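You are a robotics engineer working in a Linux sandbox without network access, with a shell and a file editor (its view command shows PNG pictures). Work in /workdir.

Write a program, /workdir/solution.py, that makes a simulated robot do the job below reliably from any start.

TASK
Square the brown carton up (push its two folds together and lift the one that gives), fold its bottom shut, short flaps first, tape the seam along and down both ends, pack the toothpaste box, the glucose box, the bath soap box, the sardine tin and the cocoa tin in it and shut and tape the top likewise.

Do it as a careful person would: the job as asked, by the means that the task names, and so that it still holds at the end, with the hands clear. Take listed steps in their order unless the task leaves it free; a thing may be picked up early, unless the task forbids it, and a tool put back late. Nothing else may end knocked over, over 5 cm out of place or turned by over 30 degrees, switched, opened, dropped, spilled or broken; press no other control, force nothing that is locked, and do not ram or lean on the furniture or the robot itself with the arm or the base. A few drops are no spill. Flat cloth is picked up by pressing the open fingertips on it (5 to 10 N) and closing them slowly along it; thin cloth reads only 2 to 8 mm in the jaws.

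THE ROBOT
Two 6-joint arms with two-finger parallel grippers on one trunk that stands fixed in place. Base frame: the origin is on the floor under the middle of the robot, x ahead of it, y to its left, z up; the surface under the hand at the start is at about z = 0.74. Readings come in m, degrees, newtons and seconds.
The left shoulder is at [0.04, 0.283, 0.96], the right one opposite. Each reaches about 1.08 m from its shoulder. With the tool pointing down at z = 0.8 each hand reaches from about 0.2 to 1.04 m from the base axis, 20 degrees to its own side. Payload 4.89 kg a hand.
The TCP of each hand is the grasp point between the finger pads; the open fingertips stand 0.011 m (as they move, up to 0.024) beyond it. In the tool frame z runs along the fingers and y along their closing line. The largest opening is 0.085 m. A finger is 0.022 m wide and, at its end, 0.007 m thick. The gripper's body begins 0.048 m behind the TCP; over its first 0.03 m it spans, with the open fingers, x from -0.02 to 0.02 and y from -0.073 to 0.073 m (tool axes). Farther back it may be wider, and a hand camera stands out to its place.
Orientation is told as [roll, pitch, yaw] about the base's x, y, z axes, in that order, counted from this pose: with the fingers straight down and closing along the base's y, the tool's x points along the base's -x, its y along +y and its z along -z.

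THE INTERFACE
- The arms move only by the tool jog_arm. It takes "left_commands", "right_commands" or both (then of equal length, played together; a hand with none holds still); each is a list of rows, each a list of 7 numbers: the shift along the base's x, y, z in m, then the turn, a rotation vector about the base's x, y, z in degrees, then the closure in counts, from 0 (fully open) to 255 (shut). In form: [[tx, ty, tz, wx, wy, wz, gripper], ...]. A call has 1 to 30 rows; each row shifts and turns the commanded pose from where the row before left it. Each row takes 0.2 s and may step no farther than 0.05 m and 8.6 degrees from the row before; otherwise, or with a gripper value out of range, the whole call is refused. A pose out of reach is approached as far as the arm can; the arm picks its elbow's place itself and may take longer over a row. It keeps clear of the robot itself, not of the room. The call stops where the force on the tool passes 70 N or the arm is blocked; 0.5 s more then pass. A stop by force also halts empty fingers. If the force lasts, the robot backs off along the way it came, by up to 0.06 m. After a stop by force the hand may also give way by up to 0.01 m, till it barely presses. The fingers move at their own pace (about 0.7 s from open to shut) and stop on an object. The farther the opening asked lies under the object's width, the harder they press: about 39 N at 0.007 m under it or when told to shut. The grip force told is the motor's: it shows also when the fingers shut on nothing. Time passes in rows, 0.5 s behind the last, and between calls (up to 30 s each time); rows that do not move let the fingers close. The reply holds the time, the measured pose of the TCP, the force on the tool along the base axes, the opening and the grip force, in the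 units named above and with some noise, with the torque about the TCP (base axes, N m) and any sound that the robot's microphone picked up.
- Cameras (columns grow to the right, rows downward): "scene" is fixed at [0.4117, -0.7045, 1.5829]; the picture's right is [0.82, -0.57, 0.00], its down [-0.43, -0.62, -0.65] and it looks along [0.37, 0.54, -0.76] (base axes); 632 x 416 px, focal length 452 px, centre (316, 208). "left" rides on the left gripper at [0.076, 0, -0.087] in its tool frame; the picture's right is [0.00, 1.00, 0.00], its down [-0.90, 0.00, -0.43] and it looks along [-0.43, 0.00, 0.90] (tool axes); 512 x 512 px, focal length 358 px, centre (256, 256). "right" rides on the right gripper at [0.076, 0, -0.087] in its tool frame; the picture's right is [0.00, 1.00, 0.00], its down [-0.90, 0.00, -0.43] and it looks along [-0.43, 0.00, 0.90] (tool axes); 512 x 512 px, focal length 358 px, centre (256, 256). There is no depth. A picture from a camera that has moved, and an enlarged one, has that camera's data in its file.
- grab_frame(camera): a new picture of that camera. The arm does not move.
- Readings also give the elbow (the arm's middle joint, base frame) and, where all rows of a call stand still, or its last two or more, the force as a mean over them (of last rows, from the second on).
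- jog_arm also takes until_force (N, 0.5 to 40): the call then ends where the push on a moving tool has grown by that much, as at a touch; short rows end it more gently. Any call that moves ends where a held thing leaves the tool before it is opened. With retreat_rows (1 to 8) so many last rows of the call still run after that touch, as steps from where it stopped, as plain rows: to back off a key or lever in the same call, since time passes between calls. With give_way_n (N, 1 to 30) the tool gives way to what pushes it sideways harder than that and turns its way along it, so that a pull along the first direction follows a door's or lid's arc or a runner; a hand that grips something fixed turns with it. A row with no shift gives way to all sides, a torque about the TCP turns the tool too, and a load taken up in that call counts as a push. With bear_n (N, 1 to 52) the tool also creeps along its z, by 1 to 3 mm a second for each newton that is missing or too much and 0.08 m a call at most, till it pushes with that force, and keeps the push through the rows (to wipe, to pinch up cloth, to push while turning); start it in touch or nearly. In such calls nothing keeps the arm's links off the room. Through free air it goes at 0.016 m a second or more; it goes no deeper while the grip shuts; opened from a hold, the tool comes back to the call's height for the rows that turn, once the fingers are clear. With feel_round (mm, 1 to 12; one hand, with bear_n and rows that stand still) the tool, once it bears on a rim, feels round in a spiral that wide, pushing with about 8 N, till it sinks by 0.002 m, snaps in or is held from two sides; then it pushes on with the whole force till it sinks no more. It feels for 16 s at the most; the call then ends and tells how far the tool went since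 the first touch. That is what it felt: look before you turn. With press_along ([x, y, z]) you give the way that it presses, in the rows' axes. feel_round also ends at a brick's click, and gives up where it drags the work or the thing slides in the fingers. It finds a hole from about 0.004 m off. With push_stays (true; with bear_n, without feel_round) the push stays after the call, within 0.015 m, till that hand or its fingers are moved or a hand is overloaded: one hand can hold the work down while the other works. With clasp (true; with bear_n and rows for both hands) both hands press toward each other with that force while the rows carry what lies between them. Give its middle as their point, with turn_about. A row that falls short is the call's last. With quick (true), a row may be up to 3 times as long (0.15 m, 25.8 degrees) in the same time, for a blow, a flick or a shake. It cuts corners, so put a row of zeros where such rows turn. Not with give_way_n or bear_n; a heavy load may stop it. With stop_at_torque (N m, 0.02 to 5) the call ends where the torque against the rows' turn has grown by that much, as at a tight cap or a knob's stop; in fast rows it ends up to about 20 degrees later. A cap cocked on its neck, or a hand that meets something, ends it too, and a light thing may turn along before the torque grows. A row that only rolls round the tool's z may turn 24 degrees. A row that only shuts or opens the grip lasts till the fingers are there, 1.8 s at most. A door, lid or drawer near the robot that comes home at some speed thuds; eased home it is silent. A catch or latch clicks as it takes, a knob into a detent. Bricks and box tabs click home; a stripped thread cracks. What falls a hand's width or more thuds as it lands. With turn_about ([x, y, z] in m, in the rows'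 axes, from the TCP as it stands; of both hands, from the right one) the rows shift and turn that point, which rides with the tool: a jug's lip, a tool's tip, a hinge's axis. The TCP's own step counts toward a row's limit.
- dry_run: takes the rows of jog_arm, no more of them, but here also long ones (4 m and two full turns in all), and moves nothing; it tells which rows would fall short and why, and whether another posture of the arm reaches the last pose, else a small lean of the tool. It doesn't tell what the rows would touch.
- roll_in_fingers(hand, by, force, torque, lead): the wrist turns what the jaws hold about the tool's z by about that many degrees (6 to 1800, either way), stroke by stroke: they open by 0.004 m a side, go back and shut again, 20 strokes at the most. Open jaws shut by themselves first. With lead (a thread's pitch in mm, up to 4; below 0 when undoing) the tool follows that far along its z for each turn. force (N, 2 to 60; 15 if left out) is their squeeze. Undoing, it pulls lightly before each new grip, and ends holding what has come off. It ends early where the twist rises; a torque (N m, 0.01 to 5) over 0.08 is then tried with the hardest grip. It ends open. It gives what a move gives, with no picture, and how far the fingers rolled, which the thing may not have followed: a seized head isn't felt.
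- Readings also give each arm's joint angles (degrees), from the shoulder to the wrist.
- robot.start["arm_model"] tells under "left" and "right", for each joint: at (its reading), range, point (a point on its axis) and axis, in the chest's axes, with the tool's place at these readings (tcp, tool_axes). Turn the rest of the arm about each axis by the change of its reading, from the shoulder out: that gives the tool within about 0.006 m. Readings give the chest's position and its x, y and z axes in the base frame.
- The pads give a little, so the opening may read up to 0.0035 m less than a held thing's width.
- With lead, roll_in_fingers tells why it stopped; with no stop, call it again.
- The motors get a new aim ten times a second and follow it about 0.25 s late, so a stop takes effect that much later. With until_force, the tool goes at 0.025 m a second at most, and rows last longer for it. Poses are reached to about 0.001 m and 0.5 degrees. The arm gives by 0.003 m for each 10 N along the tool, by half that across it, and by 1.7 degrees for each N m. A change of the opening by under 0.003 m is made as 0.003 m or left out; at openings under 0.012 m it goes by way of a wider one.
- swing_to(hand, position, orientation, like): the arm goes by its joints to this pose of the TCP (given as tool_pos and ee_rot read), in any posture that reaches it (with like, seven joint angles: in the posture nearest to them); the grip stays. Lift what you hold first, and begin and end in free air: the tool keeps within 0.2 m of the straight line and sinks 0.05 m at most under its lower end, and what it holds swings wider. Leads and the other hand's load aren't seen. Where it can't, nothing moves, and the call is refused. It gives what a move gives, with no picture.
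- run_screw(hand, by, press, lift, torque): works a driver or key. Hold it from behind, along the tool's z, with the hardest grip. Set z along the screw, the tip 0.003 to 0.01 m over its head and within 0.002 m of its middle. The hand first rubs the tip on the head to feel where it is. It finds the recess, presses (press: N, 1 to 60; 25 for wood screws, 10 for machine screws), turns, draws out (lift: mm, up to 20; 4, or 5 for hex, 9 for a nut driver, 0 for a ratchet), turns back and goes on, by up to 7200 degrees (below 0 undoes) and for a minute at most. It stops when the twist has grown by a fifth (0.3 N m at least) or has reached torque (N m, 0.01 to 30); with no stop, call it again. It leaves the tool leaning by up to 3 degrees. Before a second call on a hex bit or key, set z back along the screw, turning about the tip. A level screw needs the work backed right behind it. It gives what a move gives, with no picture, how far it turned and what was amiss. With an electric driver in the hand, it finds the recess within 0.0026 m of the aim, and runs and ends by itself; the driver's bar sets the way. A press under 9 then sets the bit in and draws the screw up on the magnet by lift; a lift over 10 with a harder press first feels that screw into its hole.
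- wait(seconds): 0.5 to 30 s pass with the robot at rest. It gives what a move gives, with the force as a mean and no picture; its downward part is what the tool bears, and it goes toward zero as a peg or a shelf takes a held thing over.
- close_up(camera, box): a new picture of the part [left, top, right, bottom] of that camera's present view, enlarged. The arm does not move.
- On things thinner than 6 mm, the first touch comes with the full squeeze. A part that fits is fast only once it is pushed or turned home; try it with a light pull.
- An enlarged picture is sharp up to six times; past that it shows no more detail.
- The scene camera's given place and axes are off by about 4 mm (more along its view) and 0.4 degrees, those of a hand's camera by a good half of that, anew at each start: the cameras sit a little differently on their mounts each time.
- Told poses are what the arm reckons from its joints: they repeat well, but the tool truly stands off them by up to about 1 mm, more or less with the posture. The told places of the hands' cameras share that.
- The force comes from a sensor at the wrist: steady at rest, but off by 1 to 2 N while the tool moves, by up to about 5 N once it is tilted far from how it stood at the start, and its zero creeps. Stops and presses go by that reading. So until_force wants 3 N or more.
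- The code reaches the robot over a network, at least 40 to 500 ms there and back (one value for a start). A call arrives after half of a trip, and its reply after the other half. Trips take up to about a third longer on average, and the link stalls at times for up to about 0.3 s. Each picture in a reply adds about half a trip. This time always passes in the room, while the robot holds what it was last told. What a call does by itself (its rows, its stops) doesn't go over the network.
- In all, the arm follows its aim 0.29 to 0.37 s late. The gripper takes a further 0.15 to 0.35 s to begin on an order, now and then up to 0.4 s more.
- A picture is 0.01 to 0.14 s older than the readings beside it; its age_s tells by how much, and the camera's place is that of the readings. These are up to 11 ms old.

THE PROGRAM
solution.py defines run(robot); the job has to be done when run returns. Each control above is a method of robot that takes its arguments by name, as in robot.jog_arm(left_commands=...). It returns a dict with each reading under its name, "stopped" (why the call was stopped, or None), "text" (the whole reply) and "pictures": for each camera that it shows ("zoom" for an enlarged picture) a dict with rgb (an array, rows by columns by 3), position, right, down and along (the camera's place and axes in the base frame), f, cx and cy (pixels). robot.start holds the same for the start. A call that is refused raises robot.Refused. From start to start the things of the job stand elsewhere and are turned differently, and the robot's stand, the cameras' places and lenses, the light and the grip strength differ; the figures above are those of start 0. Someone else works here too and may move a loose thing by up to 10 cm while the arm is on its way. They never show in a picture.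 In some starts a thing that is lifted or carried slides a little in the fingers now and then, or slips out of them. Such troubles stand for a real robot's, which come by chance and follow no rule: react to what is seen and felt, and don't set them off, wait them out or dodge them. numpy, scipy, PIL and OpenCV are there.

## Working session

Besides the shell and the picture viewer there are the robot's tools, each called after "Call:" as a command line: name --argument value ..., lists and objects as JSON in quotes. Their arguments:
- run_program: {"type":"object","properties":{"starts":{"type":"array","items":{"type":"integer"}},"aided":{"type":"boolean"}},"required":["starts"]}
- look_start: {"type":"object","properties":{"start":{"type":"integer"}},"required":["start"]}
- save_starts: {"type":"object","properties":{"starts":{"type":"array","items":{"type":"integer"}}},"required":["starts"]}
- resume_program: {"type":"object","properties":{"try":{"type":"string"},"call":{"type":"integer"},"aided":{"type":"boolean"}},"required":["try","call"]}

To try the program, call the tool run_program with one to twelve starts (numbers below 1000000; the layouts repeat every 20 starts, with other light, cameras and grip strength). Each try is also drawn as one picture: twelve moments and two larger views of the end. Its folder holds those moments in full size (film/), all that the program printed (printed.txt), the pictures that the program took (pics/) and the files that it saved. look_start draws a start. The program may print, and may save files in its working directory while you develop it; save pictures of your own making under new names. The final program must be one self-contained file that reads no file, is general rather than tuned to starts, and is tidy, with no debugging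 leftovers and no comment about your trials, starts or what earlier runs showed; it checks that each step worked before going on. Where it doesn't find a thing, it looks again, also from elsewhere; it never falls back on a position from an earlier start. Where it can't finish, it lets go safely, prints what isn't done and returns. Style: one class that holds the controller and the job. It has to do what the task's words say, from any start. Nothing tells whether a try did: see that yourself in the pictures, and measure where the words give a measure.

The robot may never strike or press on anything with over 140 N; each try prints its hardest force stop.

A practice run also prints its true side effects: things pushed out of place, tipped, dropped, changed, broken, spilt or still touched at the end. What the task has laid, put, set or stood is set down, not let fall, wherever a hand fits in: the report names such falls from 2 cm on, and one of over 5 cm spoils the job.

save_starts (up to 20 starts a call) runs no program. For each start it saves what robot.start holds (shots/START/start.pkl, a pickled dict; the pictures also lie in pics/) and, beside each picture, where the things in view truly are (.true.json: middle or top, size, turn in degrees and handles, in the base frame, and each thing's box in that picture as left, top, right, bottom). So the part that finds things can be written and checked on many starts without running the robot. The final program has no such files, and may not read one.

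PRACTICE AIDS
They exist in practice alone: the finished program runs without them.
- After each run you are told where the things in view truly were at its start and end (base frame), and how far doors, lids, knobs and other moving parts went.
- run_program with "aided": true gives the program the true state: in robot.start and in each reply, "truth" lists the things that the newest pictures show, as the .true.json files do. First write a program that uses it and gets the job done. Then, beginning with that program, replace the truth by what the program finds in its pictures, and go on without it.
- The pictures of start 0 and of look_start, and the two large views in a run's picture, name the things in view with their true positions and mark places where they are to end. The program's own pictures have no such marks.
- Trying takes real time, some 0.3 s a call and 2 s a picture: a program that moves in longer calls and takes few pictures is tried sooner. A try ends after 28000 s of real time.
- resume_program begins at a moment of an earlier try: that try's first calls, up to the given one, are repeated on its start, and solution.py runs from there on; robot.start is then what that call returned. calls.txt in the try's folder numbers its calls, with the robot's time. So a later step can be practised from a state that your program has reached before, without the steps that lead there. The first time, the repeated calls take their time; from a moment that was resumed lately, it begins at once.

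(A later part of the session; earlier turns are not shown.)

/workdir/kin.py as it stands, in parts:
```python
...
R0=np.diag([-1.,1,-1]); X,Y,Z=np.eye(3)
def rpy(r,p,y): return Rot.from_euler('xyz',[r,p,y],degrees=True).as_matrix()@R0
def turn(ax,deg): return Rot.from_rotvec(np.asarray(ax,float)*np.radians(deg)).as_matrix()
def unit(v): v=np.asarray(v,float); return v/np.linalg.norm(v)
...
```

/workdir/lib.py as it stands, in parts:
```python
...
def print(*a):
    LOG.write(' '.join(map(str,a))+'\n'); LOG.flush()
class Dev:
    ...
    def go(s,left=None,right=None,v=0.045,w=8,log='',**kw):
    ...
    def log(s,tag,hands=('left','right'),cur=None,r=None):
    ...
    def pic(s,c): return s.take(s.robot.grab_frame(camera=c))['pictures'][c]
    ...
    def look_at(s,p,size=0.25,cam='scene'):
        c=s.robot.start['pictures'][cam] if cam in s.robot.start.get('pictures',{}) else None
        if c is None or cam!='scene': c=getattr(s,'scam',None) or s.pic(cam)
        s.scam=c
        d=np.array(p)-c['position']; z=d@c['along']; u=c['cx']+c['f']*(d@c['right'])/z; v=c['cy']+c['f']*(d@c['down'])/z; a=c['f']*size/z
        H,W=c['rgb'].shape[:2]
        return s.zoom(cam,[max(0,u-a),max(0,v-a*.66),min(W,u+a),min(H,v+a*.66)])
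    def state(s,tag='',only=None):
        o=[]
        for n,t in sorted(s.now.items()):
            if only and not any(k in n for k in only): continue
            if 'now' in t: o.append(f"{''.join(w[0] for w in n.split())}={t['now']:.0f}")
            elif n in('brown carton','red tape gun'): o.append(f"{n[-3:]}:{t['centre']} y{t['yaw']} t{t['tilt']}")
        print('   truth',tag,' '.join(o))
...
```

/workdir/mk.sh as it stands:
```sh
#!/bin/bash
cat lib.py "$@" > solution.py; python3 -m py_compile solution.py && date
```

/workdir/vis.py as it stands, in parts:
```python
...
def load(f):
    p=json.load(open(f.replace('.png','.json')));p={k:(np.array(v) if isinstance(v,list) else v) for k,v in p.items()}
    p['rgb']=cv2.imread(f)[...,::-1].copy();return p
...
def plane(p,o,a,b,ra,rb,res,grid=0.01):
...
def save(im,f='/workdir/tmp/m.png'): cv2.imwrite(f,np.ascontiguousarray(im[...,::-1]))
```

View /workdir/tmp/m.png

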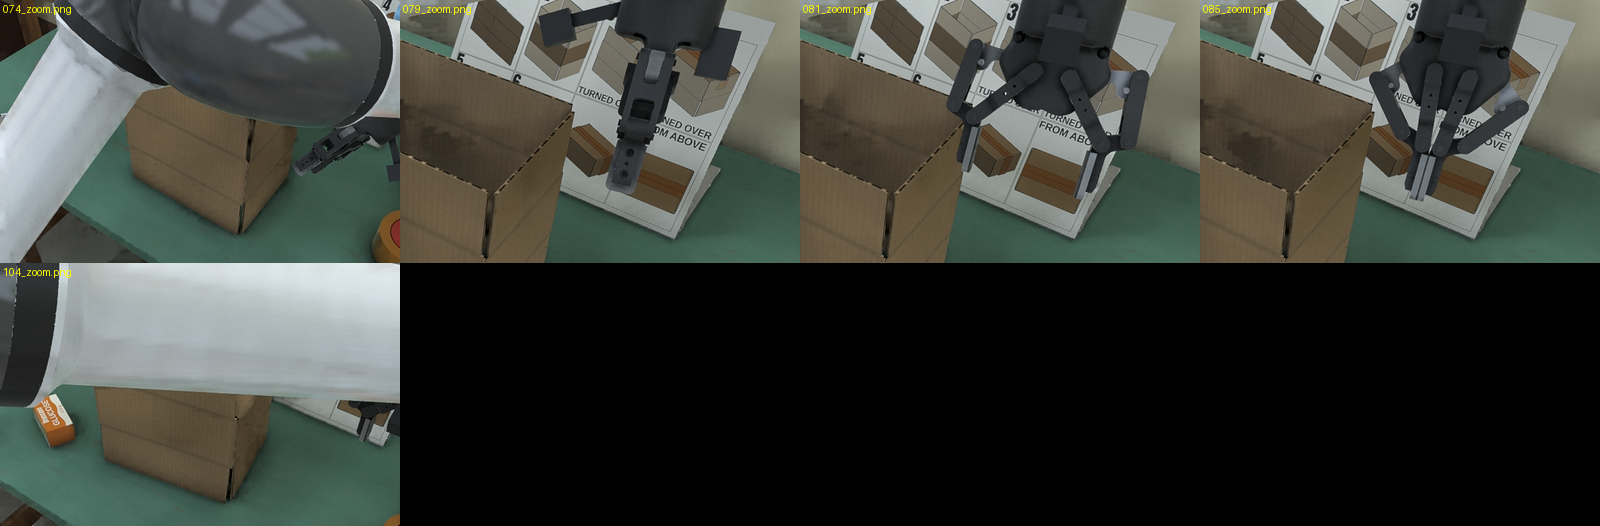

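View /workdir/runs/008_start7/film.png

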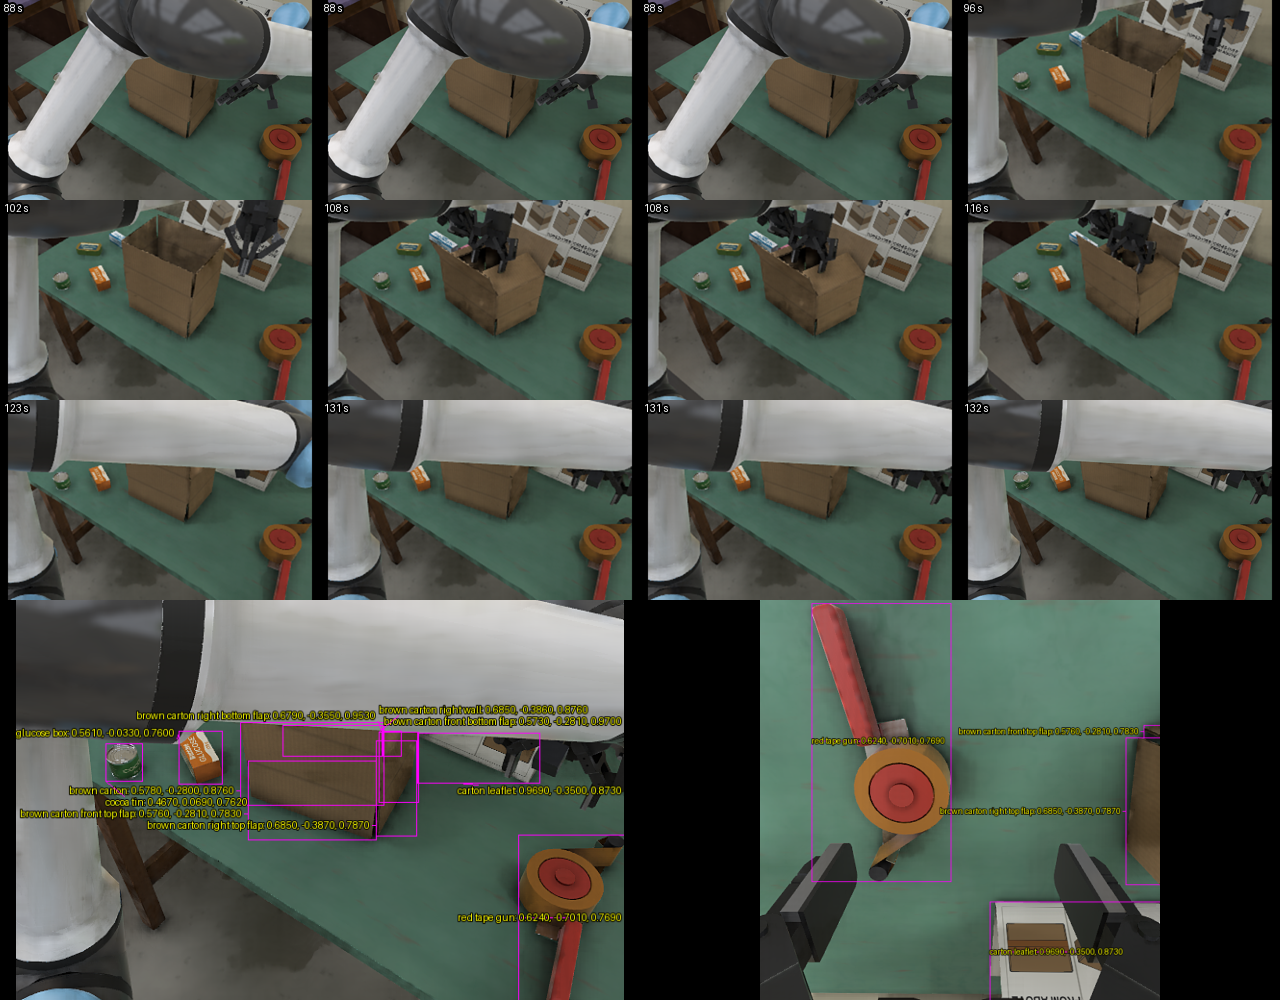

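```bash
cd /workdir && python3 mont.py tmp/m2.png 2 512 runs/008_start7/pics/089_left.png runs/008_start7/pics/090_right.png runs/008_start7/pics/093_left.png runs/008_start7/pics/099_right.png; cat vis.py kin.py gaps.py mont.py; cat e1.py e2.py e3.py
```

```text
import json,numpy as np,cv2
def load(f):
    p=json.load(open(f.replace('.png','.json')));p={k:(np.array(v) if isinstance(v,list) else v) for k,v in p.items()}
    p['rgb']=cv2.imread(f)[...,::-1].copy();return p
def proj(p,P):
    G=np.asarray(P)-p['position'];d=G@p['along'];return np.stack([p['cx']+p['f']*(G@p['right'])/d,p['cy']+p['f']*(G@p['down'])/d],-1)
def ray(p,uv):
    d=p['along']+(uv[0]-p['cx'])/p['f']*p['right']+(uv[1]-p['cy'])/p['f']*p['down'];return d/np.linalg.norm(d)
def plane(p,o,a,b,ra,rb,res,grid=0.01):
    A=np.arange(ra[0],ra[1],res);B=np.arange(rb[1],rb[0],-res)
    P=np.asarray(o)+A[None,:,None]*a+B[:,None,None]*b;uv=proj(p,P)-.5
    im=cv2.remap(p['rgb'],uv[...,0].astype('f4'),uv[...,1].astype('f4'),cv2.INTER_CUBIC)
    if grid:
        for x in np.arange(np.ceil(ra[0]/grid)*grid,ra[1]-res,grid):
            i=int(round((x-ra[0])/res));im[::5,i]=255
            if round(x/grid)%2==0: cv2.putText(im,f'{x*1000:.0f}',(i-10,10),0,.35,(255,255,0))
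        for y in np.arange(np.ceil(rb[0]/grid)*grid+grid,rb[1]-res,grid):
            i=int(round((rb[1]-y)/res));im[i,::5]=255
            if round(y/grid)%2==0: cv2.putText(im,f'{y*1000:.0f}',(0,i+3),0,.35,(255,255,0))
    return im
def save(im,f='/workdir/tmp/m.png'): cv2.imwrite(f,np.ascontiguousarray(im[...,::-1]))
import numpy as np,pickle
from scipy.spatial.transform import Rotation as Rot
np.set_printoptions(precision=3, suppress=True, linewidth=200)
R0=np.diag([-1.,1,-1]); X,Y,Z=np.eye(3)
def rpy(r,p,y): return Rot.from_euler('xyz',[r,p,y],degrees=True).as_matrix()@R0
def turn(ax,deg): return Rot.from_rotvec(np.asarray(ax,float)*np.radians(deg)).as_matrix()
def unit(v): v=np.asarray(v,float); return v/np.linalg.norm(v)
def frame(z,y):
    z=unit(z); y=unit(np.asarray(y,float)-np.dot(y,z)*z); return np.column_stack([np.cross(y,z),y,z])
M=pickle.load(open('/workdir/shots/0/start.pkl','rb'))['arm_model']
J=[0,1,3,4,5,6]
class Arm:
    def __init__(s,h):
        m=M[h]; s.q0=np.array(m['at'])[J]; s.P=np.array(m['point'])[J]+[0,0,.96]; s.A=np.array(m['axis'])[J]; s.A/=np.linalg.norm(s.A,axis=1)[:,None]
        s.t=np.array(m['tcp'])+[0,0,.96]; s.R=Rot.from_matrix(np.array(m['tool_axes']).T).as_matrix(); s.rng=np.array(m['range'])[J]
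        s.q=s.q0.copy(); s.p,s.Rc=s.fk(s.q)[:2]
    def fk(s,q):
        R=np.eye(3);t=np.zeros(3);P=[];A=[]
        for i in range(6):
            p=R@s.P[i]+t;a=R@s.A[i];P.append(p);A.append(a)
            T=turn(a,q[i]-s.q0[i]);R=T@R;t=T@(t-p)+p
        return R@s.t+t,R@s.R,np.array(P),np.array(A)
    def step(s,p,R):
        for _ in range(12):
            t,Rr,P,A=s.fk(s.q)
            e=np.r_[p-t,Rot.from_matrix(R@Rr.T).as_rotvec()]
            Jm=np.vstack([np.cross(A,t-P).T,A.T])
            if np.linalg.norm(e)<1e-4: break
            s.q=np.clip(s.q+np.clip(np.degrees(np.linalg.solve(Jm.T@Jm+1e-4*np.eye(6),Jm.T@e)),-8,8),*s.rng.T)
        return np.linalg.norm(e),np.linalg.svd(Jm)[1][-1]
    def to(s,p,R,tag=None):
        p=np.array(p,float);w=Rot.from_matrix(R@s.Rc.T).as_rotvec();n=int(max(1,np.linalg.norm(p-s.p)/.04,np.linalg.norm(w)/.12))
        worst=0;sv=9
        for k in range(1,n+1):
            e,v=s.step(s.p+(p-s.p)*k/n,Rot.from_rotvec(w*k/n).as_matrix()@s.Rc);worst=max(worst,e);sv=min(sv,v)
        s.p,s.Rc=p,R
        if tag is not None:
            t,Rr,P,A=s.fk(s.q);print(tag,'q',s.q.round(0).astype(int),f'err {worst:.3f} sv {sv:.2f}','w1',P[3].round(2),'w2',P[4].round(2),'w3',(t-.242*Rr[:,2]).round(2))
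        return worst,sv
import json,numpy as np
from scipy.spatial.transform import Rotation as Rot
def things(s):
    T={}
    for c in('scene','left','right'):
        for t in json.load(open(f'shots/{s}/pics/000_{c}.true.json'))['things']: T[t['name'].replace('brown carton ','')]=t
    return T
def rect(t):
    a=np.radians(t['yaw']);u=np.array([np.cos(a),np.sin(a)]);v=np.array([-u[1],u[0]]);c=np.array(t['centre'][:2]);l,w=t['size'][:2]
    if 'cocoa' in t['name']: return np.array([c+0.027*np.array([np.cos(b),np.sin(b)]) for b in np.linspace(0,6.28,20)])
    return np.array([c+i*l/2*u+j*w/2*v for i in np.linspace(-1,1,15) for j in np.linspace(-1,1,7)])
if __name__=='__main__':
  for s in range(20):
    T=things(s);t=T['inside'];a=np.radians(t['yaw']+90);u=np.array([np.cos(a),np.sin(a)]);v=np.array([-u[1],u[0]])
    c=np.array(t['top'][:2])+0.0445*u
    o=[]
    for n,x in T.items():
        if 'size' in x and n not in('inside','brown carton'):
            P=(rect(x)-c)@np.array([u,v]).T
            if 'gun' in n: o.append(f"gun yaw{x['yaw']} rel{(np.array(x['centre'][:2])-c)@np.array([u,v]).T}")
            elif 'leaf' in n: o.append(f"leaf {P[:,0].min()-0.136:.3f} y{x['yaw']}")
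            else:
                m=abs(P[:,0])<0.136
                if m.any() and P[m,1].min()-0.122<0.06: o.append(f"{n[:4]} {P[m,1].min()-0.122:.3f}")
    print(s,c.round(3),t['yaw']+90,o)
import sys
from PIL import Image, ImageDraw
def mont(files,out,cols=3,size=None):
    ims=[Image.open(f).convert('RGB') for f in files]
    if size: ims=[i.resize((size,int(i.height*size/i.width)),Image.LANCZOS) for i in ims]
    w=max(i.width for i in ims);h=max(i.height for i in ims)
    cols=min(cols,len(ims))
    W=Image.new('RGB',(w*cols,h*((len(ims)+cols-1)//cols)))
    for k,(i,f) in enumerate(zip(ims,files)):
        ImageDraw.Draw(i).text((3,3),f.split('/')[-1],fill=(255,255,0))
        W.paste(i,((k%cols)*w,(k//cols)*h))
    W.save(out)
if __name__=='__main__':
    mont(sys.argv[4:],sys.argv[1],int(sys.argv[2]),int(sys.argv[3]) or None)
def run(robot):
    s=Dev(robot)
    t=s.T['inside']
    Q=turn(Z,t['yaw']+90); u,v=Q[:,0],Q[:,1]
    c=np.array(t['top'])+0.0445*u; c[2]=0.74
    P=lambda x,y,z: c+x*u+y*v+z*Z
    G=140
    st=lambda: s.state(only=('wall','brown'))
    def tip(p,R): return (p-0.023*R[:,2],R,G)
    RL=Q@rpy(0,0,-90); RR=Q@rpy(0,0,90)
    s.go(left=[tip(P(0,0.138,0.12),RL),tip(P(0,0.138,0.001),RL)],right=[tip(P(0,-0.31,0.12),RR),tip(P(0,-0.31,0.001),RR)],log='low')
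    s.go(right=[(s.cmd['right'][0]+0.05*v,RR)],until_force=6,log='push',v=0.005)
    p0=s.cmd['right'][0].copy(); l0=s.cmd['left'][0].copy()
    s.go(right=[(p0+0.006*v,RR),(p0+0.006*v+0.015*Z,RR)],log='press'); st()
    for d in(0.012,0.016,0.020,0.024):
        s.go(right=[(p0+d*v+0.015*Z,RR)],log=f'press {d}'); st()
        if s.T['left wall']['now']>4: break
    cl=np.array([-0.011,0,0.023]); cr=np.array([-0.011,0,0.023-0.007])
    left0=l0+RL@cl; fold0=p0+RR@cr
    def both(a,squeeze=0):
        sh=-0.085*v*np.clip((a-20)/70,0,1)
        lean=np.clip(a-65,0,45); R=turn(u,-lean)@RR
        cr_=cr-np.array([0,0,min(0.010,a*0.0003)])
        f=fold0+0.17*(v*(1-np.cos(np.radians(a)))+Z*np.sin(np.radians(a)))+sh+squeeze*v-0.007*Z
        tl=np.clip(a-50,0,60)*35/60; L=turn(u,-tl)@RL
        return (left0+sh+Z*0.022*np.sin(np.radians(tl))-L@cl,L),(f-R@cr_,R)
    def sweep(A,sq=None,hands=2):
        W=[both(a,0 if sq is None else q) for a,q in zip(A,A if sq is None else sq)]
        s.go(left=[w[0] for w in W] if hands==2 else None,right=[w[1] for w in W],log=f'arc {A[-1]}'); st()
    sweep([10,14],[d*0.7,d*0.5]); sweep([18,22,26,30],[d*0.3,d*0.15,0,0])
    s.look_at(P(0,-0.1,0.05),0.35)
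    sweep([35,40,50,60,70,80,90]); sweep([100,110])
    s.look_at(P(0,-0.1,0.05),0.35)
    p,L=s.cmd['left']
    s.go(left=[(p+0.05*v+0.03*Z,L),(p+0.14*v+0.1*Z,L)],log='left off'); st()
    for top in(125,140,155):
        sweep(list(range(115,top+1,5)),hands=1)
        if top==140: s.look_at(P(0,-0.1,0.05),0.35)
        for a in(110,100,90,80):
            sweep([a],hands=1)
            if s.T['left wall']['now']>a+12: break
        sweep([90,100,110],hands=1) if a<100 else None
    s.wait(3); s.look_at(P(0,-0.1,0.05),0.35); s.state()
def run(robot):
    s=Dev(robot); G=140; s.g={'left':G,'right':G}
    u,v=X,Y
    st=lambda: s.state(only=('wall','brown','bottom'))
    s.look_at([.61,-.3,.85],0.35)
    p,R=s.cmd['right']
    for d in([0,-.03,.005],[0,-.06,.008],[0,-.09,.005],[0,-.12,0],[0,-.16,0]):
        s.go(right=[(p+d,R)],log='back',v=0.01); st()
    s.wait(5); s.look_at([.61,-.3,.85],0.35); st()
    a=np.radians(s.T['left wall']['now'])
    c=np.array(s.T['brown carton']['centre']); c=c+0.085*(Z*np.sin(a)-v*np.cos(a)); c[2]=0.74+0.087
    SG={'left':1,'right':-1}
    def hold(h,c,az,gap):
        R=turn(v,az)@turn(u,-SG[h]*30)@rpy(0,0,-90*SG[h])
        return (c+SG[h]*gap*v-R@[-0.011,0,0.011],R,0)
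    def both(L,**kw): return s.go(left=[hold('left',*x) for x in L],right=[hold('right',*x) for x in L],**kw)
    s.go(right=[(p+[0,-.22,0.03],rpy(0,0,90))],log='off')
    both([(c+0.1*Z,-50,0.19),(c,-50,0.16)],log='near')
    for g in(0.13,0.124,0.121,0.119):
        both([(c,-50,g)],log=f'gap {g}',v=0.01); st()
    s.look_at([.61,-.3,.85],0.35)
    c2=c.copy(); c2[2]=0.74+0.17
    both([(c2,-50,g)],log='lift',v=0.02); st()
    both([(c2,40,g)],log='turn',w=6); st()
    c3=c.copy(); c3[2]=0.74+0.139
    both([(c3,40,g)],log='down',v=0.02); st()
    both([(c3-0.01*Z,40,g)],log='down',until_force=3); st()
    c3[2]=(s.pose('left')[0]+s.pose('left')[1]@[-0.011,0,0.011])[2]; print(c3)
    both([(c3,40,0.135)],log='open',v=0.005); st()
    both([(c3,40,0.17)],log='open'); st()
    s.look_at([.61,-.3,.85],0.35); s.state()
    for k,t in s.now.items():
        if 'pivot' in t: print(k,t['pivot'],t['axis'],t['centre'])
SG={'left':1,'right':-1}
def run(robot):
    s=Dev(robot); u,v=X,Y
    c=np.array([0.618,-0.320,0.923])
    st=lambda: s.state(only=('left wall','brown','bottom'))
    def short(h,b,r=0.06,off=0.002):
        sg=SG[h]; tl=np.interp(b,[0,90,140],[30,18,8]); R=turn(u,-sg*tl)@rpy(0,0,-90*sg); a=np.radians(b)
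        d=-sg*v*np.sin(a)+Z*np.cos(a); n=sg*v*np.cos(a)+Z*np.sin(a)
        return (c+sg*0.122*v+r*d+(off+0.011*abs(n@R[:,0]))*n-0.0235*R[:,2],R,200)
    def both(f,L,**kw): return s.go(left=[f('left',*x) for x in L],right=[f('right',*x) for x in L],**kw)
    both(short,[(0,0.06,0.03),(0,0.06,0.01)],log='near')
    s.pic('left'); s.pic('right'); st()
    for top in(90,120,145):
        both(short,[(b,) for b in range(0 if top==90 else 60,top+1,10 if top<145 else 5)],log=f'fold {top}'); st()
        if top==90: s.pic('left')
        both(short,[(b,) for b in range(top,20,-15)],log='back'); st()
        s.wait(2); st()
    s.pic('left'); s.wait(10); st()
```

View /workdir/tmp/m2.png

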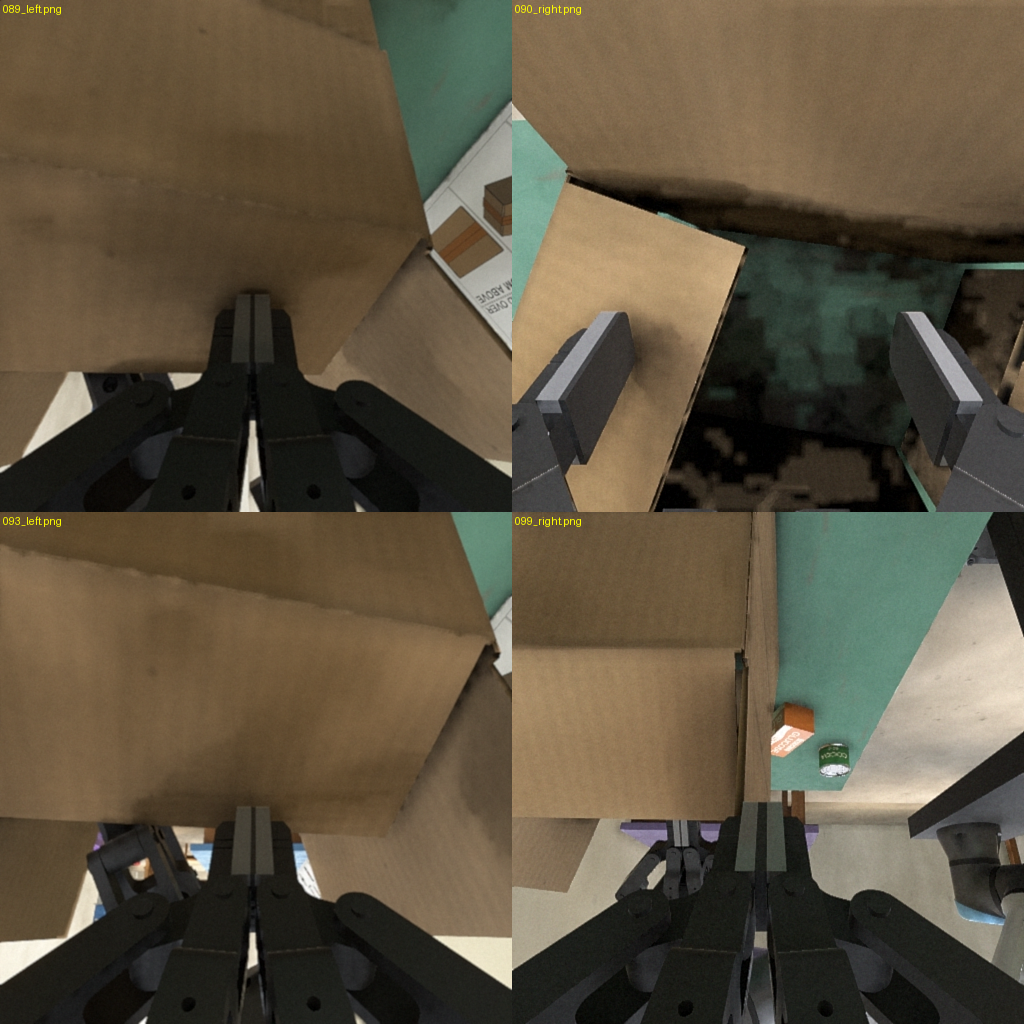

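```bash
cd /workdir && cat > tmp/grip.py <<'E'
import sys; sys.path.insert(0,'.')
from vis import *
D='runs/008_start7/pics/'
H=np.array([0.5498,-0.5494,1.0804])
R1=np.array([[-0.247 ,  0.8273, -0.5045],[ 0.969 ,  0.2099, -0.1301],[-0.0017, -0.521 , -0.8535]])
R2=np.array([[-0.8232, -0.2469, -0.5113],[-0.2114,  0.969 , -0.1277],[ 0.527 ,  0.003 , -0.8499]])
a=plane(load(D+'079_zoom.png'),H,R1[:,0],-R1[:,2],(-.09,.11),(-.04,.16),.0004)
b=plane(load(D+'081_zoom.png'),H,R2[:,1],-R2[:,2],(-.1,.1),(-.04,.16),.0004)
c=plane(load(D+'085_zoom.png'),H,R2[:,1],-R2[:,2],(-.1,.1),(-.04,.16),.0004)
g=lambda i:(255*(i/255.)**.6).astype('u1')
save(np.hstack([g(a),g(b),g(c)]))
E
python3 tmp/grip.py
```

```text
(no output)
```

View /workdir/tmp/m.png

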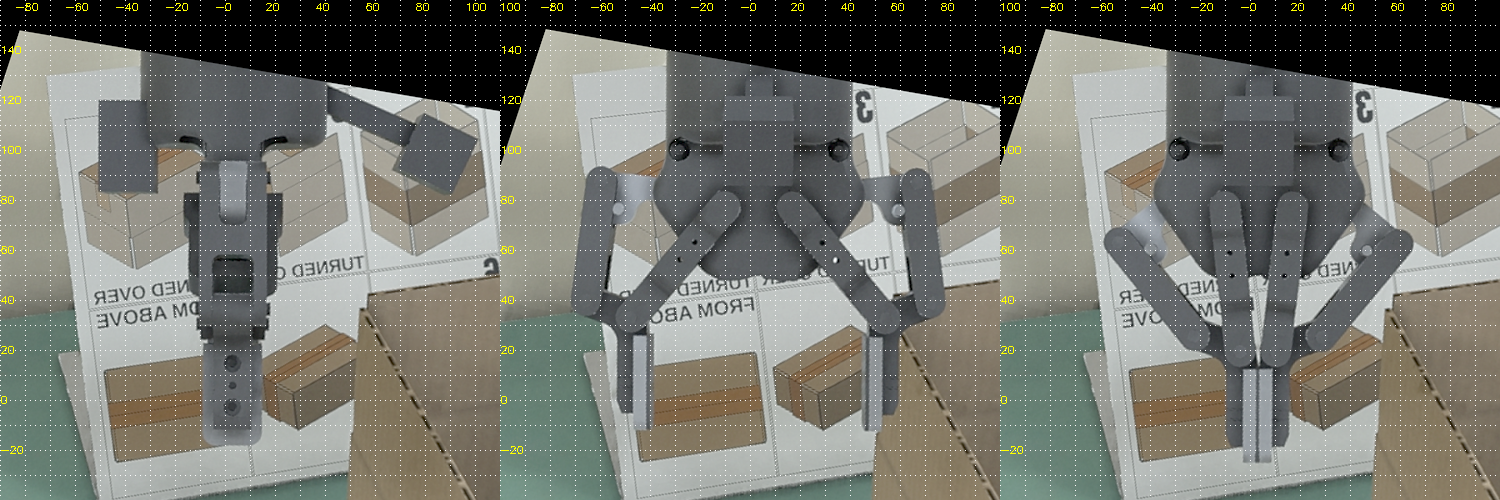

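```bash
cd /workdir
cat > geo.py <<'E'
import numpy as np
from kin import *
from scipy.spatial import cKDTree
def boxpts(lo,hi,res=0.004):
    ax=[np.linspace(a,b,max(2,int(np.ceil((b-a)/res))+1)) for a,b in zip(lo,hi)]
    G=np.stack(np.meshgrid(*ax,indexing='ij'),-1); m=np.ones(G.shape[:3],bool); m[1:-1,1:-1,1:-1]=False
    return G[m]
def link(a,b,r,xw):
    a,b=np.array(a),np.array(b); d=unit(b-a); n=np.array([-d[1],d[0]]); L=np.linalg.norm(b-a)
    o=[a+d*t+n*s for t in np.linspace(0,L,int(L/.004)+2) for s in(-r,r)]+[c+r*np.array([np.cos(t),np.sin(t)]) for c in(a,b) for t in np.linspace(0,6.28,10)]
    return np.array([[x,p[0],-p[1]] for p in o for x in np.linspace(-xw,xw,5)])
def tipext(w):
    s=(w/2+0.008-0.0125)/0.0572; return 0.011+0.0572*(np.sqrt(1-s*s)-0.747)*0.87
_c={}
def hand(w):
    w=round(w,3)
    if w in _c: return _c[w]
    e=tipext(w); f=w/0.085; y=w/2
    P={}
    P['pad']=boxpts([-.011,y,e-.0375],[.011,y+.007,e],.003)
    P['finger']=boxpts([-.008,y+.007,e-.04],[.008,y+.0125,e-.006],.003)
    a=np.radians(np.interp(f,[0,1],[-42,7])); top=np.array([.0306,.084])+.032*np.array([np.cos(a),np.sin(a)])
    bot=np.array([y+.025,.049-e]); inn=np.array([y+.008,.044-e])
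    P['knuckle']=np.vstack([link(top,bot,.0065,.0135),link([.0306,.084],top,.0065,.008),link(bot,inn,.005,.0135)])
    P['inner']=link([.0125,.077],inn,.0065,.0195)
    P={k:np.vstack([v,v*[1,-1,1]]) for k,v in P.items()}
    P['palm']=np.vstack([boxpts([-.015,-.022,-.07],[.015,.022,-.048]),boxpts([-.015,-.043,-.1],[.015,.043,-.07])])
    P['base']=np.array([[.04*np.cos(t),.04*np.sin(t),-h] for t in np.linspace(0,6.28,40) for h in np.arange(.1,.29,.006)])
    P['conn']=boxpts([-.054,-.0175,-.12],[-.03,.0175,-.083])
    P['cam']=np.vstack([boxpts([-.012,-.014,-.025],[.012,.014,0])@turn(Y,-25.5).T+[.076,0,-.087],boxpts([.04,-.005,-.125],[.07,.005,-.103])])
    names=np.concatenate([[k]*len(v) for k,v in P.items()]); _c[w]=(np.vstack(list(P.values())),names); return _c[w]
def world(p,R,w): P,n=hand(w); return P@R.T+p,n
def sdf(P,box):
    c,A,h=box; q=np.abs((P-c)@A)-h
    return np.linalg.norm(np.maximum(q,0),axis=1)+np.minimum(q.max(1),0)
def carton(c,ang,depth=0.187):
    """c: centre at the long hinge plane; ang: dict L,R,N,F in degrees"""
    B={}
    for k,w,half,dz,ln in(('L',Y,.122,-.004,.082),('R',-Y,.122,-.004,.082),('N',-X,.087,0,.12),('F',X,.087,0,.12)):
        a=np.radians(ang.get(k,0)); d=-w*np.sin(a)+Z*np.cos(a); n=w*np.cos(a)+Z*np.sin(a); t=np.cross(w,Z)
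        B[k]=(c+w*half+dz*Z+.043*d,np.column_stack([d,n,t]),np.array([.043,.00175,ln]))
        B['wall'+k]=(c+w*half+(dz-depth)/2*Z,np.column_stack([Z,w,t]),np.array([(depth+dz)/2,.00175,ln]))
    return B
def clear(p,R,w,B,lim=0.012):
    P,n=world(p,R,w); o=[]
    for k,b in B.items():
        d=sdf(P,b)
        for part in dict.fromkeys(n[d<lim]): o.append(f"{k}:{part}{d[n==part].min()*1000:.0f}")
    return ' '.join(o)
def between(a,b):
    P,n=world(*a); Q,m=world(*b); d,i=cKDTree(P).query(Q); j=d.argmin(); return f"{n[i[j]]}-{m[j]}{d[j]*1000:.0f}"
E
cat > tmp/t1.py <<'E'
import sys; sys.path.insert(0,'.')
from geo import *
SG={'left':1,'right':-1}; u,v=X,Y; c=np.zeros(3)
print([round(tipext(w),4) for w in(0,.02,.04,.06,.085)])
def press(R,pt,n,y=(-0.007,0.007),tip=0.0235,off=0.002):
    C=np.array([[x,yy,tip] for x in(-0.011,0.011) for yy in y])@R.T
    m=C.mean(0); return pt-m+n*(off-((C-m)@n).min())
def flap(w,half,dz,b,r,along):
    a=np.radians(b); d=-w*np.sin(a)+Z*np.cos(a); n=w*np.cos(a)+Z*np.sin(a)
    return c+w*half+dz*Z+r*d+along,n
def side(h,t): return turn(u,-SG[h]*t)@rpy(0,0,-90*SG[h])
def holder(b,r,off=0.002,t=28,x=-.04):
    RH=turn(v,t)@R0
    pt,n=flap(-v,0.122,-0.004,b,r,x*u); return (press(RH,pt,n,(-0.0495,-0.0425),0.011,off),RH,0.085)
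def shortl(b,r,off=0.002,x=.03):
    R=side('left',40); pt,n=flap(v,0.122,-0.004,b,r,x*u); return (press(R,pt,n,off=off),R,0)
for b in range(0,91,10):
    bl=min(b*1.1,98);B=carton(c,dict(L=bl,R=b));H=holder(b,np.interp(b,[50,90],[0.065,0.076]));L=shortl(bl,np.interp(b,[30,90],[0.06,0.045]))
    print(b,'R',clear(*H,B,.005),'| L',clear(*L,B,.005),'|',between(H,L))
E
python3 tmp/t1.py
```

```text
[np.float64(0.0234), np.float64(0.0234), np.float64(0.0217), np.float64(0.0184), np.float64(0.011)]
0 R R:pad0 | L L:pad0 | knuckle-pad139
10 R R:pad0 | L L:pad0 | knuckle-pad117
20 R R:pad0 | L L:pad0 | knuckle-pad95
30 R R:pad0 | L L:pad0 | knuckle-pad77
40 R R:pad0 | L L:pad0 | knuckle-pad65
50 R R:pad0 | L L:pad0 | knuckle-inner52
60 R R:pad0 | L L:pad0 F:knuckle1 | knuckle-inner42
70 R R:pad0 | L L:pad0 F:knuckle-2 | knuckle-knuckle33
80 R R:pad0 | L L:pad0 F:knuckle-2 | knuckle-knuckle25
90 R R:pad0 | L L:pad0 F:knuckle-2 | knuckle-knuckle21
```

```bash
cd /workdir && cat > flaps.py <<'E'
def tipext(w):
    s=(w/2-0.0045)/0.0572; return 0.011+0.0498*(np.sqrt(1-s*s)-0.747)
def count(w): return int(np.interp(w,[0,0.02,0.038,0.085],[255,200,140,0]))
def press(R,w,pt,n,finger=0,off=0.002):
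    ys=(-w/2-.007,w/2+.007) if finger==0 else (finger*w/2,finger*(w/2+.007))
    C=np.array([[x,y,tipext(w)] for x in(-0.011,0.011) for y in ys])@R.T
    m=C.mean(0); return pt-m+n*(off-((C-m)@n).min())
class Flaps:
    def __init__(s,c,yaw):
        s.c=c; s.Q=turn(Z,yaw); s.u,s.v=s.Q[:,0],s.Q[:,1]
    def at(s,k,b,r,along):
        w,half,dz,t={'L':(s.v,.122,-.004,s.u),'R':(-s.v,.122,-.004,s.u),'F':(s.u,.087,0,s.v),'N':(-s.u,.087,0,s.v)}[k]
        a=np.radians(b); return s.c+w*half+dz*Z+r*(Z*np.cos(a)-w*np.sin(a))+along*t, w*np.cos(a)+Z*np.sin(a)
    def left_short(s,b,off=.002):
        R=s.Q@turn(X,-40)@rpy(0,0,-90); return press(R,.05,*s.at('L',b,.052,0),0,off),R,.05
    def right_short(s,b,off=.002):
        R=s.Q@turn(Y,14)@R0; return press(R,.085,*s.at('R',b,.076,-.028),-1,off),R,.085
    def left_far(s,b,off=.002):
        R=s.Q@turn(Y,np.interp(b,[0,50,90],[15,25,0]))@turn(X,-30)@rpy(0,0,-90); return press(R,.05,*s.at('F',b,.0585,.102),1,off),R,.05
    def right_near(s,b,off=.002):
        R=s.Q@turn(Y,np.interp(b,[0,90],[-10,0]))@R0; return press(R,.085,*s.at('N',b,.06,-.035),0,off),R,.085
E
cat > tmp/t1.py <<'E'
import sys; sys.path.insert(0,'.')
from geo import *
exec(open('flaps.py').read())
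c=np.zeros(3);F=Flaps(c,0)
def show(t,ang,L,H): B=carton(c,ang); print(t,ang,'R',clear(*H,B),'| L',clear(*L,B),'|',between(H,L))
for bl,br in[(0,0),(20,20),(45,45),(60,45),(80,45),(96,45),(96,60),(96,75),(96,90)]: show('s',dict(L=bl,R=br),F.left_short(bl),F.right_short(br))
for b in(0,15,30,40,50,55): show('f',dict(L=90,R=90,F=b),F.left_far(b),F.right_short(90))
for b in(0,15,30,45,55,65,75,90): show('n',dict(L=88,R=88,F=50,N=b),F.left_far(50),F.right_near(b))
for b in(60,70,80,90): show('f',dict(L=90,R=90,F=b,N=90),F.left_far(b),F.right_near(90))
print(F.left_far(50))
E
python3 tmp/t1.py
```

```text
s {'L': 0, 'R': 0} R R:pad0 R:finger7 | L L:pad0 L:finger6 | knuckle-pad146
s {'L': 20, 'R': 20} R R:pad0 R:finger9 | L L:pad0 L:finger7 | knuckle-pad104
s {'L': 45, 'R': 45} R R:pad0 R:finger10 | L L:pad0 L:finger6 | finger-pad54
s {'L': 60, 'R': 45} R R:pad0 R:finger10 | L L:pad0 L:finger7 | finger-pad50
s {'L': 80, 'R': 45} R R:pad0 R:finger10 | L L:pad0 L:finger7 | knuckle-conn52
s {'L': 96, 'R': 45} R R:pad0 R:finger10 | L L:pad0 L:finger7 | knuckle-conn48
s {'L': 96, 'R': 60} R R:pad0 R:finger9 | L L:pad0 L:finger7 | knuckle-conn36
s {'L': 96, 'R': 75} R R:pad0 R:finger8 | L L:pad0 L:finger7 | finger-pad19
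s {'L': 96, 'R': 90} R L:pad8 R:pad0 R:finger7 | L L:pad0 L:finger7 | finger-pad6
f {'L': 90, 'R': 90, 'F': 0} R L:pad0 L:finger7 R:pad0 R:finger7 | L F:pad0 F:finger9 | knuckle-pad38
f {'L': 90, 'R': 90, 'F': 15} R L:pad0 L:finger7 R:pad0 R:finger7 | L F:pad0 F:finger10 | knuckle-pad28
f {'L': 90, 'R': 90, 'F': 30} R L:pad0 L:finger7 R:pad0 R:finger7 F:conn4 | L F:pad0 F:finger10 | knuckle-pad23
f {'L': 90, 'R': 90, 'F': 40} R L:pad0 L:finger7 R:pad0 R:finger7 | L F:pad0 F:finger9 | knuckle-pad22
f {'L': 90, 'R': 90, 'F': 50} R L:pad0 L:finger7 R:pad0 R:finger7 | L F:pad0 F:finger9 | knuckle-pad21
f {'L': 90, 'R': 90, 'F': 55} R L:pad0 L:finger7 R:pad0 R:finger7 F:inner11 | L F:pad0 F:finger8 | knuckle-pad20
n {'L': 88, 'R': 88, 'F': 50, 'N': 0} R N:pad0 N:finger4 | L F:pad0 F:finger9 | knuckle-finger108
n {'L': 88, 'R': 88, 'F': 50, 'N': 15} R N:pad0 N:finger5 | L F:pad0 F:finger9 | knuckle-finger95
n {'L': 88, 'R': 88, 'F': 50, 'N': 30} R N:pad0 N:finger6 | L F:pad0 F:finger9 | knuckle-finger82
n {'L': 88, 'R': 88, 'F': 50, 'N': 45} R N:pad0 N:finger7 | L F:pad0 F:finger9 | knuckle-pad69
n {'L': 88, 'R': 88, 'F': 50, 'N': 55} R N:pad0 N:finger7 | L F:pad0 F:finger9 | knuckle-pad62
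n {'L': 88, 'R': 88, 'F': 50, 'N': 65} R N:pad0 N:finger7 | L F:pad0 F:finger9 | knuckle-pad57
n {'L': 88, 'R': 88, 'F': 50, 'N': 75} R N:pad0 N:finger7 | L F:pad0 F:finger9 | knuckle-pad55
n {'L': 88, 'R': 88, 'F': 50, 'N': 90} R R:pad3 R:finger9 N:pad0 N:finger6 | L F:pad0 F:finger9 | knuckle-pad56
f {'L': 90, 'R': 90, 'F': 60, 'N': 90} R R:pad4 R:finger10 N:pad0 N:finger6 | L F:pad0 F:finger8 | knuckle-pad54
f {'L': 90, 'R': 90, 'F': 70, 'N': 90} R R:pad4 R:finger10 N:pad0 N:finger6 | L F:pad0 F:finger8 | knuckle-pad54
f {'L': 90, 'R': 90, 'F': 80, 'N': 90} R R:pad4 R:finger10 N:pad0 N:finger6 | L F:pad0 F:finger7 | knuckle-pad58
f {'L': 90, 'R': 90, 'F': 90, 'N': 90} R R:pad4 R:finger10 N:pad0 N:finger6 | L L:pad4 L:finger11 wallL:pad11 N:pad0 N:finger7 F:pad0 F:finger7 | knuckle-pad65
(array([0.029, 0.112, 0.072]), array([[-0.211,  0.906, -0.366],
       [ 0.866,  0.   , -0.5  ],
       [-0.453, -0.423, -0.785]]), 0.05)
```

```bash
cd /workdir && sed -i "s/turn(X,-40)@rpy(0,0,-90); return press(R,.05,\*s.at('L',b,.052,0)/turn(X,-42)@rpy(0,0,-90); return press(R,.05,*s.at('L',b,.042,0.004)/; s/turn(Y,14)@R0; return press(R,.085,\*s.at('R',b,.076,-.028)/turn(Y,12)@R0; return press(R,.085,*s.at('R',b,.076,-.038)/" flaps.py && sed -i 's/clear(\*H,B)/clear(*H,B,.016)/; s/clear(\*L,B)/clear(*L,B,.016)/; s/(20,20),(45,45)/(10,25),(22,45),(45,45)/' tmp/t1.py && python3 tmp/t1.py | sed 's/[RLNF]:pad0//g; s/[RLNF]:finger[0-9]*//g' | head -24
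cat > e5.py <<'E'
exec_=None
def run(robot):
    s=Dev(robot); u,v=X,Y
    c=np.array([0.618,-0.320,0.927]); F=Flaps(c,0)
    st=lambda: s.state(only=('left wall','brown','bottom'))
    s.scam=s.pic('scene')
    W=lambda x,d=(0,0,0): (x[0]+d,x[1],count(x[2]))
    p,R=s.cmd['right']; pl,RL=s.cmd['left']
    s.go(right=[(p+[0,-0.03,0.15],R),W(F.right_short(0,.015),(0,0,.05))],left=[(pl+[0,0.03,0.15],RL),W(F.left_short(0,.02),(0,0,.05))],log='up')
    s.go(right=[W(F.right_short(0,.015))],left=[W(F.left_short(0,.02))],log='near'); st()
    def shorts(L): s.go(left=[W(F.left_short(a)) for a,b in L],right=[W(F.right_short(b)) for a,b in L],log=f'short {L[-1]}'); st()
    shorts([(0,0),(5,12),(10,25),(16,35),(22,45)]); shorts([(a,45) for a in(33,45,58,70,83,95)]); shorts([(95,b) for b in(56,68,79,90)])
    s.pic('right')
    s.go(left=[(s.cmd['left'][0]+[0,0.05,0.03],s.cmd['left'][1]),W(F.left_far(0,.012),(0,0.07,0)),W(F.left_far(0,.012))],log='round'); s.log('',['right']); st()
    s.go(left=[W(F.left_far(b)) for b in range(0,51,10)],log='F50'); s.log('',['right']); s.pic('left'); st()
    s.go(right=[W(F.right_short(90),(0,0,.03))],log='lift',v=.015); s.log('',['left']); st()
    s.go(right=[W(F.right_short(90),(0,0,.115)),W(F.right_near(0,.02),(0,0,.05)),W(F.right_near(0,.02))],log='round'); st()
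    s.go(right=[W(F.right_near(b)) for b in range(0,91,10)],log='N90'); s.log('',['left']); s.pic('right'); st()
    s.go(left=[W(F.left_far(b)) for b in(60,70,80,90)],log='F90'); s.log('',['right']); st()
    s.go(left=[W(F.left_far(90),(0,0,-.005))],log='hold',v=0.01); st()
    s.go(right=[W(F.right_near(90),(0,0,.08)),([0.6,-0.62,1.0],rpy(0,0,0),0)],log='off'); s.log('',['left'])
    s.look_at(c,0.3); s.pic('left'); s.state()
E
./mk.sh flaps.py e5.py
```

```text
s {'L': 0, 'R': 0} R   | L   | knuckle-pad149
s {'L': 10, 'R': 25} R   | L   | knuckle-pad111
s {'L': 22, 'R': 45} R   | L   | finger-pad77
s {'L': 45, 'R': 45} R   | L   | finger-pad62
s {'L': 60, 'R': 45} R   | L   | finger-pad59
s {'L': 80, 'R': 45} R   | L   | finger-pad60
s {'L': 96, 'R': 45} R   | L   | knuckle-conn62
s {'L': 96, 'R': 60} R   | L   | pad-pad44
s {'L': 96, 'R': 75} R   | L   | finger-pad25
s {'L': 96, 'R': 90} R L:pad8    | L   | finger-pad16
f {'L': 90, 'R': 90, 'F': 0} R     | L   F:inner15 | knuckle-finger48
f {'L': 90, 'R': 90, 'F': 15} R     | L   | knuckle-pad38
f {'L': 90, 'R': 90, 'F': 30} R     F:conn11 | L   | knuckle-pad28
f {'L': 90, 'R': 90, 'F': 40} R     F:conn14 | L   | knuckle-pad24
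f {'L': 90, 'R': 90, 'F': 50} R     | L   | knuckle-pad22
f {'L': 90, 'R': 90, 'F': 55} R     | L   | knuckle-pad21
n {'L': 88, 'R': 88, 'F': 50, 'N': 0} R   N:knuckle16 N:inner14 | L   | knuckle-finger108
n {'L': 88, 'R': 88, 'F': 50, 'N': 15} R   | L   | knuckle-finger95
n {'L': 88, 'R': 88, 'F': 50, 'N': 30} R   | L   | knuckle-finger82
n {'L': 88, 'R': 88, 'F': 50, 'N': 45} R   | L   | knuckle-pad69
n {'L': 88, 'R': 88, 'F': 50, 'N': 55} R   | L N:pad16   | knuckle-pad62
n {'L': 88, 'R': 88, 'F': 50, 'N': 65} R   | L   | knuckle-pad57
n {'L': 88, 'R': 88, 'F': 50, 'N': 75} R   | L   | knuckle-pad55
n {'L': 88, 'R': 88, 'F': 50, 'N': 90} R R:pad3    | L   | knuckle-pad56
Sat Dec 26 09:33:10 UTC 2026
```

Call:
resume_program --try "runs/006_start7" --call 56 --aided true

```text
start 7: the program ran to its end; ended at 117 s after 19 calls; force stops 1, the hardest at 71 N; side effects: none; picture: runs/009_start7/film.png
truly, at the start (base frame, m): brown carton middle [0.61, -0.265, 0.742], turned -90.0 degrees; toothpaste box middle [0.79, 0.049, 0.757], turned -100.0 degrees; brown carton inside top [0.565, -0.265, 0.828], turned -90.0 degrees; glucose box middle [0.561, -0.033, 0.76], turned 63.0 degrees; bath soap box middle [0.789, -0.092, 0.756], turned -105.0 degrees; sardine tin middle [0.673, 0.141, 0.753], turned 118.0 degrees; cocoa tin middle [0.467, 0.069, 0.762], turned 11.0 degrees; brown carton back bottom flap middle [0.516, -0.435, 0.752], turned to 0.0 degrees (shut 90.0, open 0.0); brown carton right bottom flap middle [0.52, -0.47, 0.745], turned to -0.0 degrees (shut 90.0, open 0.0); brown carton back wall middle [0.61, -0.435, 0.752], turned to 178.0 degrees (shut 90.0, open 0.0); brown carton front bottom flap middle [0.516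, -0.265, 0.742], turned to 0.0 degrees (shut 90.0, open 0.0); brown carton left bottom flap middle [0.52, -0.23, 0.749], turned to 0.0 degrees (shut 90.0, open 0.0); brown carton back top flap middle [0.704, -0.435, 0.752], turned to 0.0 degrees (shut 90.0, open 0.0); brown carton left wall middle [0.61, -0.23, 0.749], turned to 2.0 degrees (shut 90.0, open 0.0); brown carton left top flap middle [0.7, -0.23, 0.749], turned to 0.0 degrees (shut 90.0, open 0.0); brown carton front top flap middle [0.704, -0.265, 0.742], turned to 0.0 degrees (shut 90.0, open 0.0)
truly, at the end (base frame, m): brown carton middle [0.534, -0.394, 0.876], turned -65.0 degrees; glucose box middle [0.561, -0.033, 0.76], turned 63.0 degrees; cocoa tin middle [0.467, 0.069, 0.762], turned 11.0 degrees; brown carton left bottom flap middle [0.576, -0.28, 0.95], turned to 51.1 degrees (shut 90.0, open 0.0); brown carton left wall middle [0.563, -0.249, 0.876], turned to 88.4 degrees (shut 90.0, open 0.0); brown carton back bottom flap middle [0.693, -0.326, 0.97], turned to 1.2 degrees (shut 90.0, open 0.0); brown carton back wall middle [0.694, -0.326, 0.876], turned to 91.6 degrees (shut 90.0, open 0.0); brown carton left top flap middle [0.563, -0.249, 0.786], turned to -0.9 degrees (shut 90.0, open 0.0); brown carton right bottom flap middle [0.652, -0.44, 0.951], turned to 49.7 degrees (shut 90.0, open 0.0); brown carton right wall middle [0.665, -0.471, 0.876], turned to 88.4 degrees (shut 90.0, open 0.0); brown carton back top flap middle [0.693, -0.326, 0.783], turned to 0.8 degrees (shut 90.0, open 0.0); brown carton front bottom flap middle [0.534, -0.394, 0.97], turned to -0.6 degrees (shut 90.0, open 0.0); red tape gun middle [0.624, -0.701, 0.769], turned 10.0 degrees; brown carton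 right top flap middle [0.664, -0.47, 0.786], turned to 1.4 degrees (shut 90.0, open 0.0); brown carton front top flap middle [0.531, -0.396, 0.783], turned to -5.5 degrees (shut 90.0, open 0.0); carton leaflet middle [0.969, -0.35, 0.873], turned -90.0 degrees
truly, parts that move: brown carton back bottom flap turns from 90 (shut) to 0 (open) degrees: 0 at the start, 0 to 6 on the way, 1.2 at the end; brown carton right bottom flap turns from 90 (shut) to 0 (open) degrees: -0 at the start, -0 to 89 on the way, 49.7 at the end; brown carton back wall turns from 90 (shut) to 0 (open) degrees: 178 at the start, 89.6 to 178 on the way, 91.6 at the end; brown carton front bottom flap turns from 90 (shut) to 0 (open) degrees: 0 at the start, -0.6 to 3.6 on the way, -0.6 at the end; brown carton left bottom flap turns from 90 (shut) to 0 (open) degrees: 0 at the start, 0 to 89.3 on the way, 51.1 at the end; brown carton back top flap turns from 90 (shut) to 0 (open) degrees: 0 at the start, -1.9 to 1.8 on the way, 0.8 at the end; brown carton left wall turns from 90 (shut) to 0 (open) degrees: 2 at the start, 2 to 90.4 on the way, 88.4 at the end; brown carton left top flap turns from 90 (shut) to 0 (open) degrees: 0 at the start, -0.9 to 0 on the way, -0.9 at the end
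```

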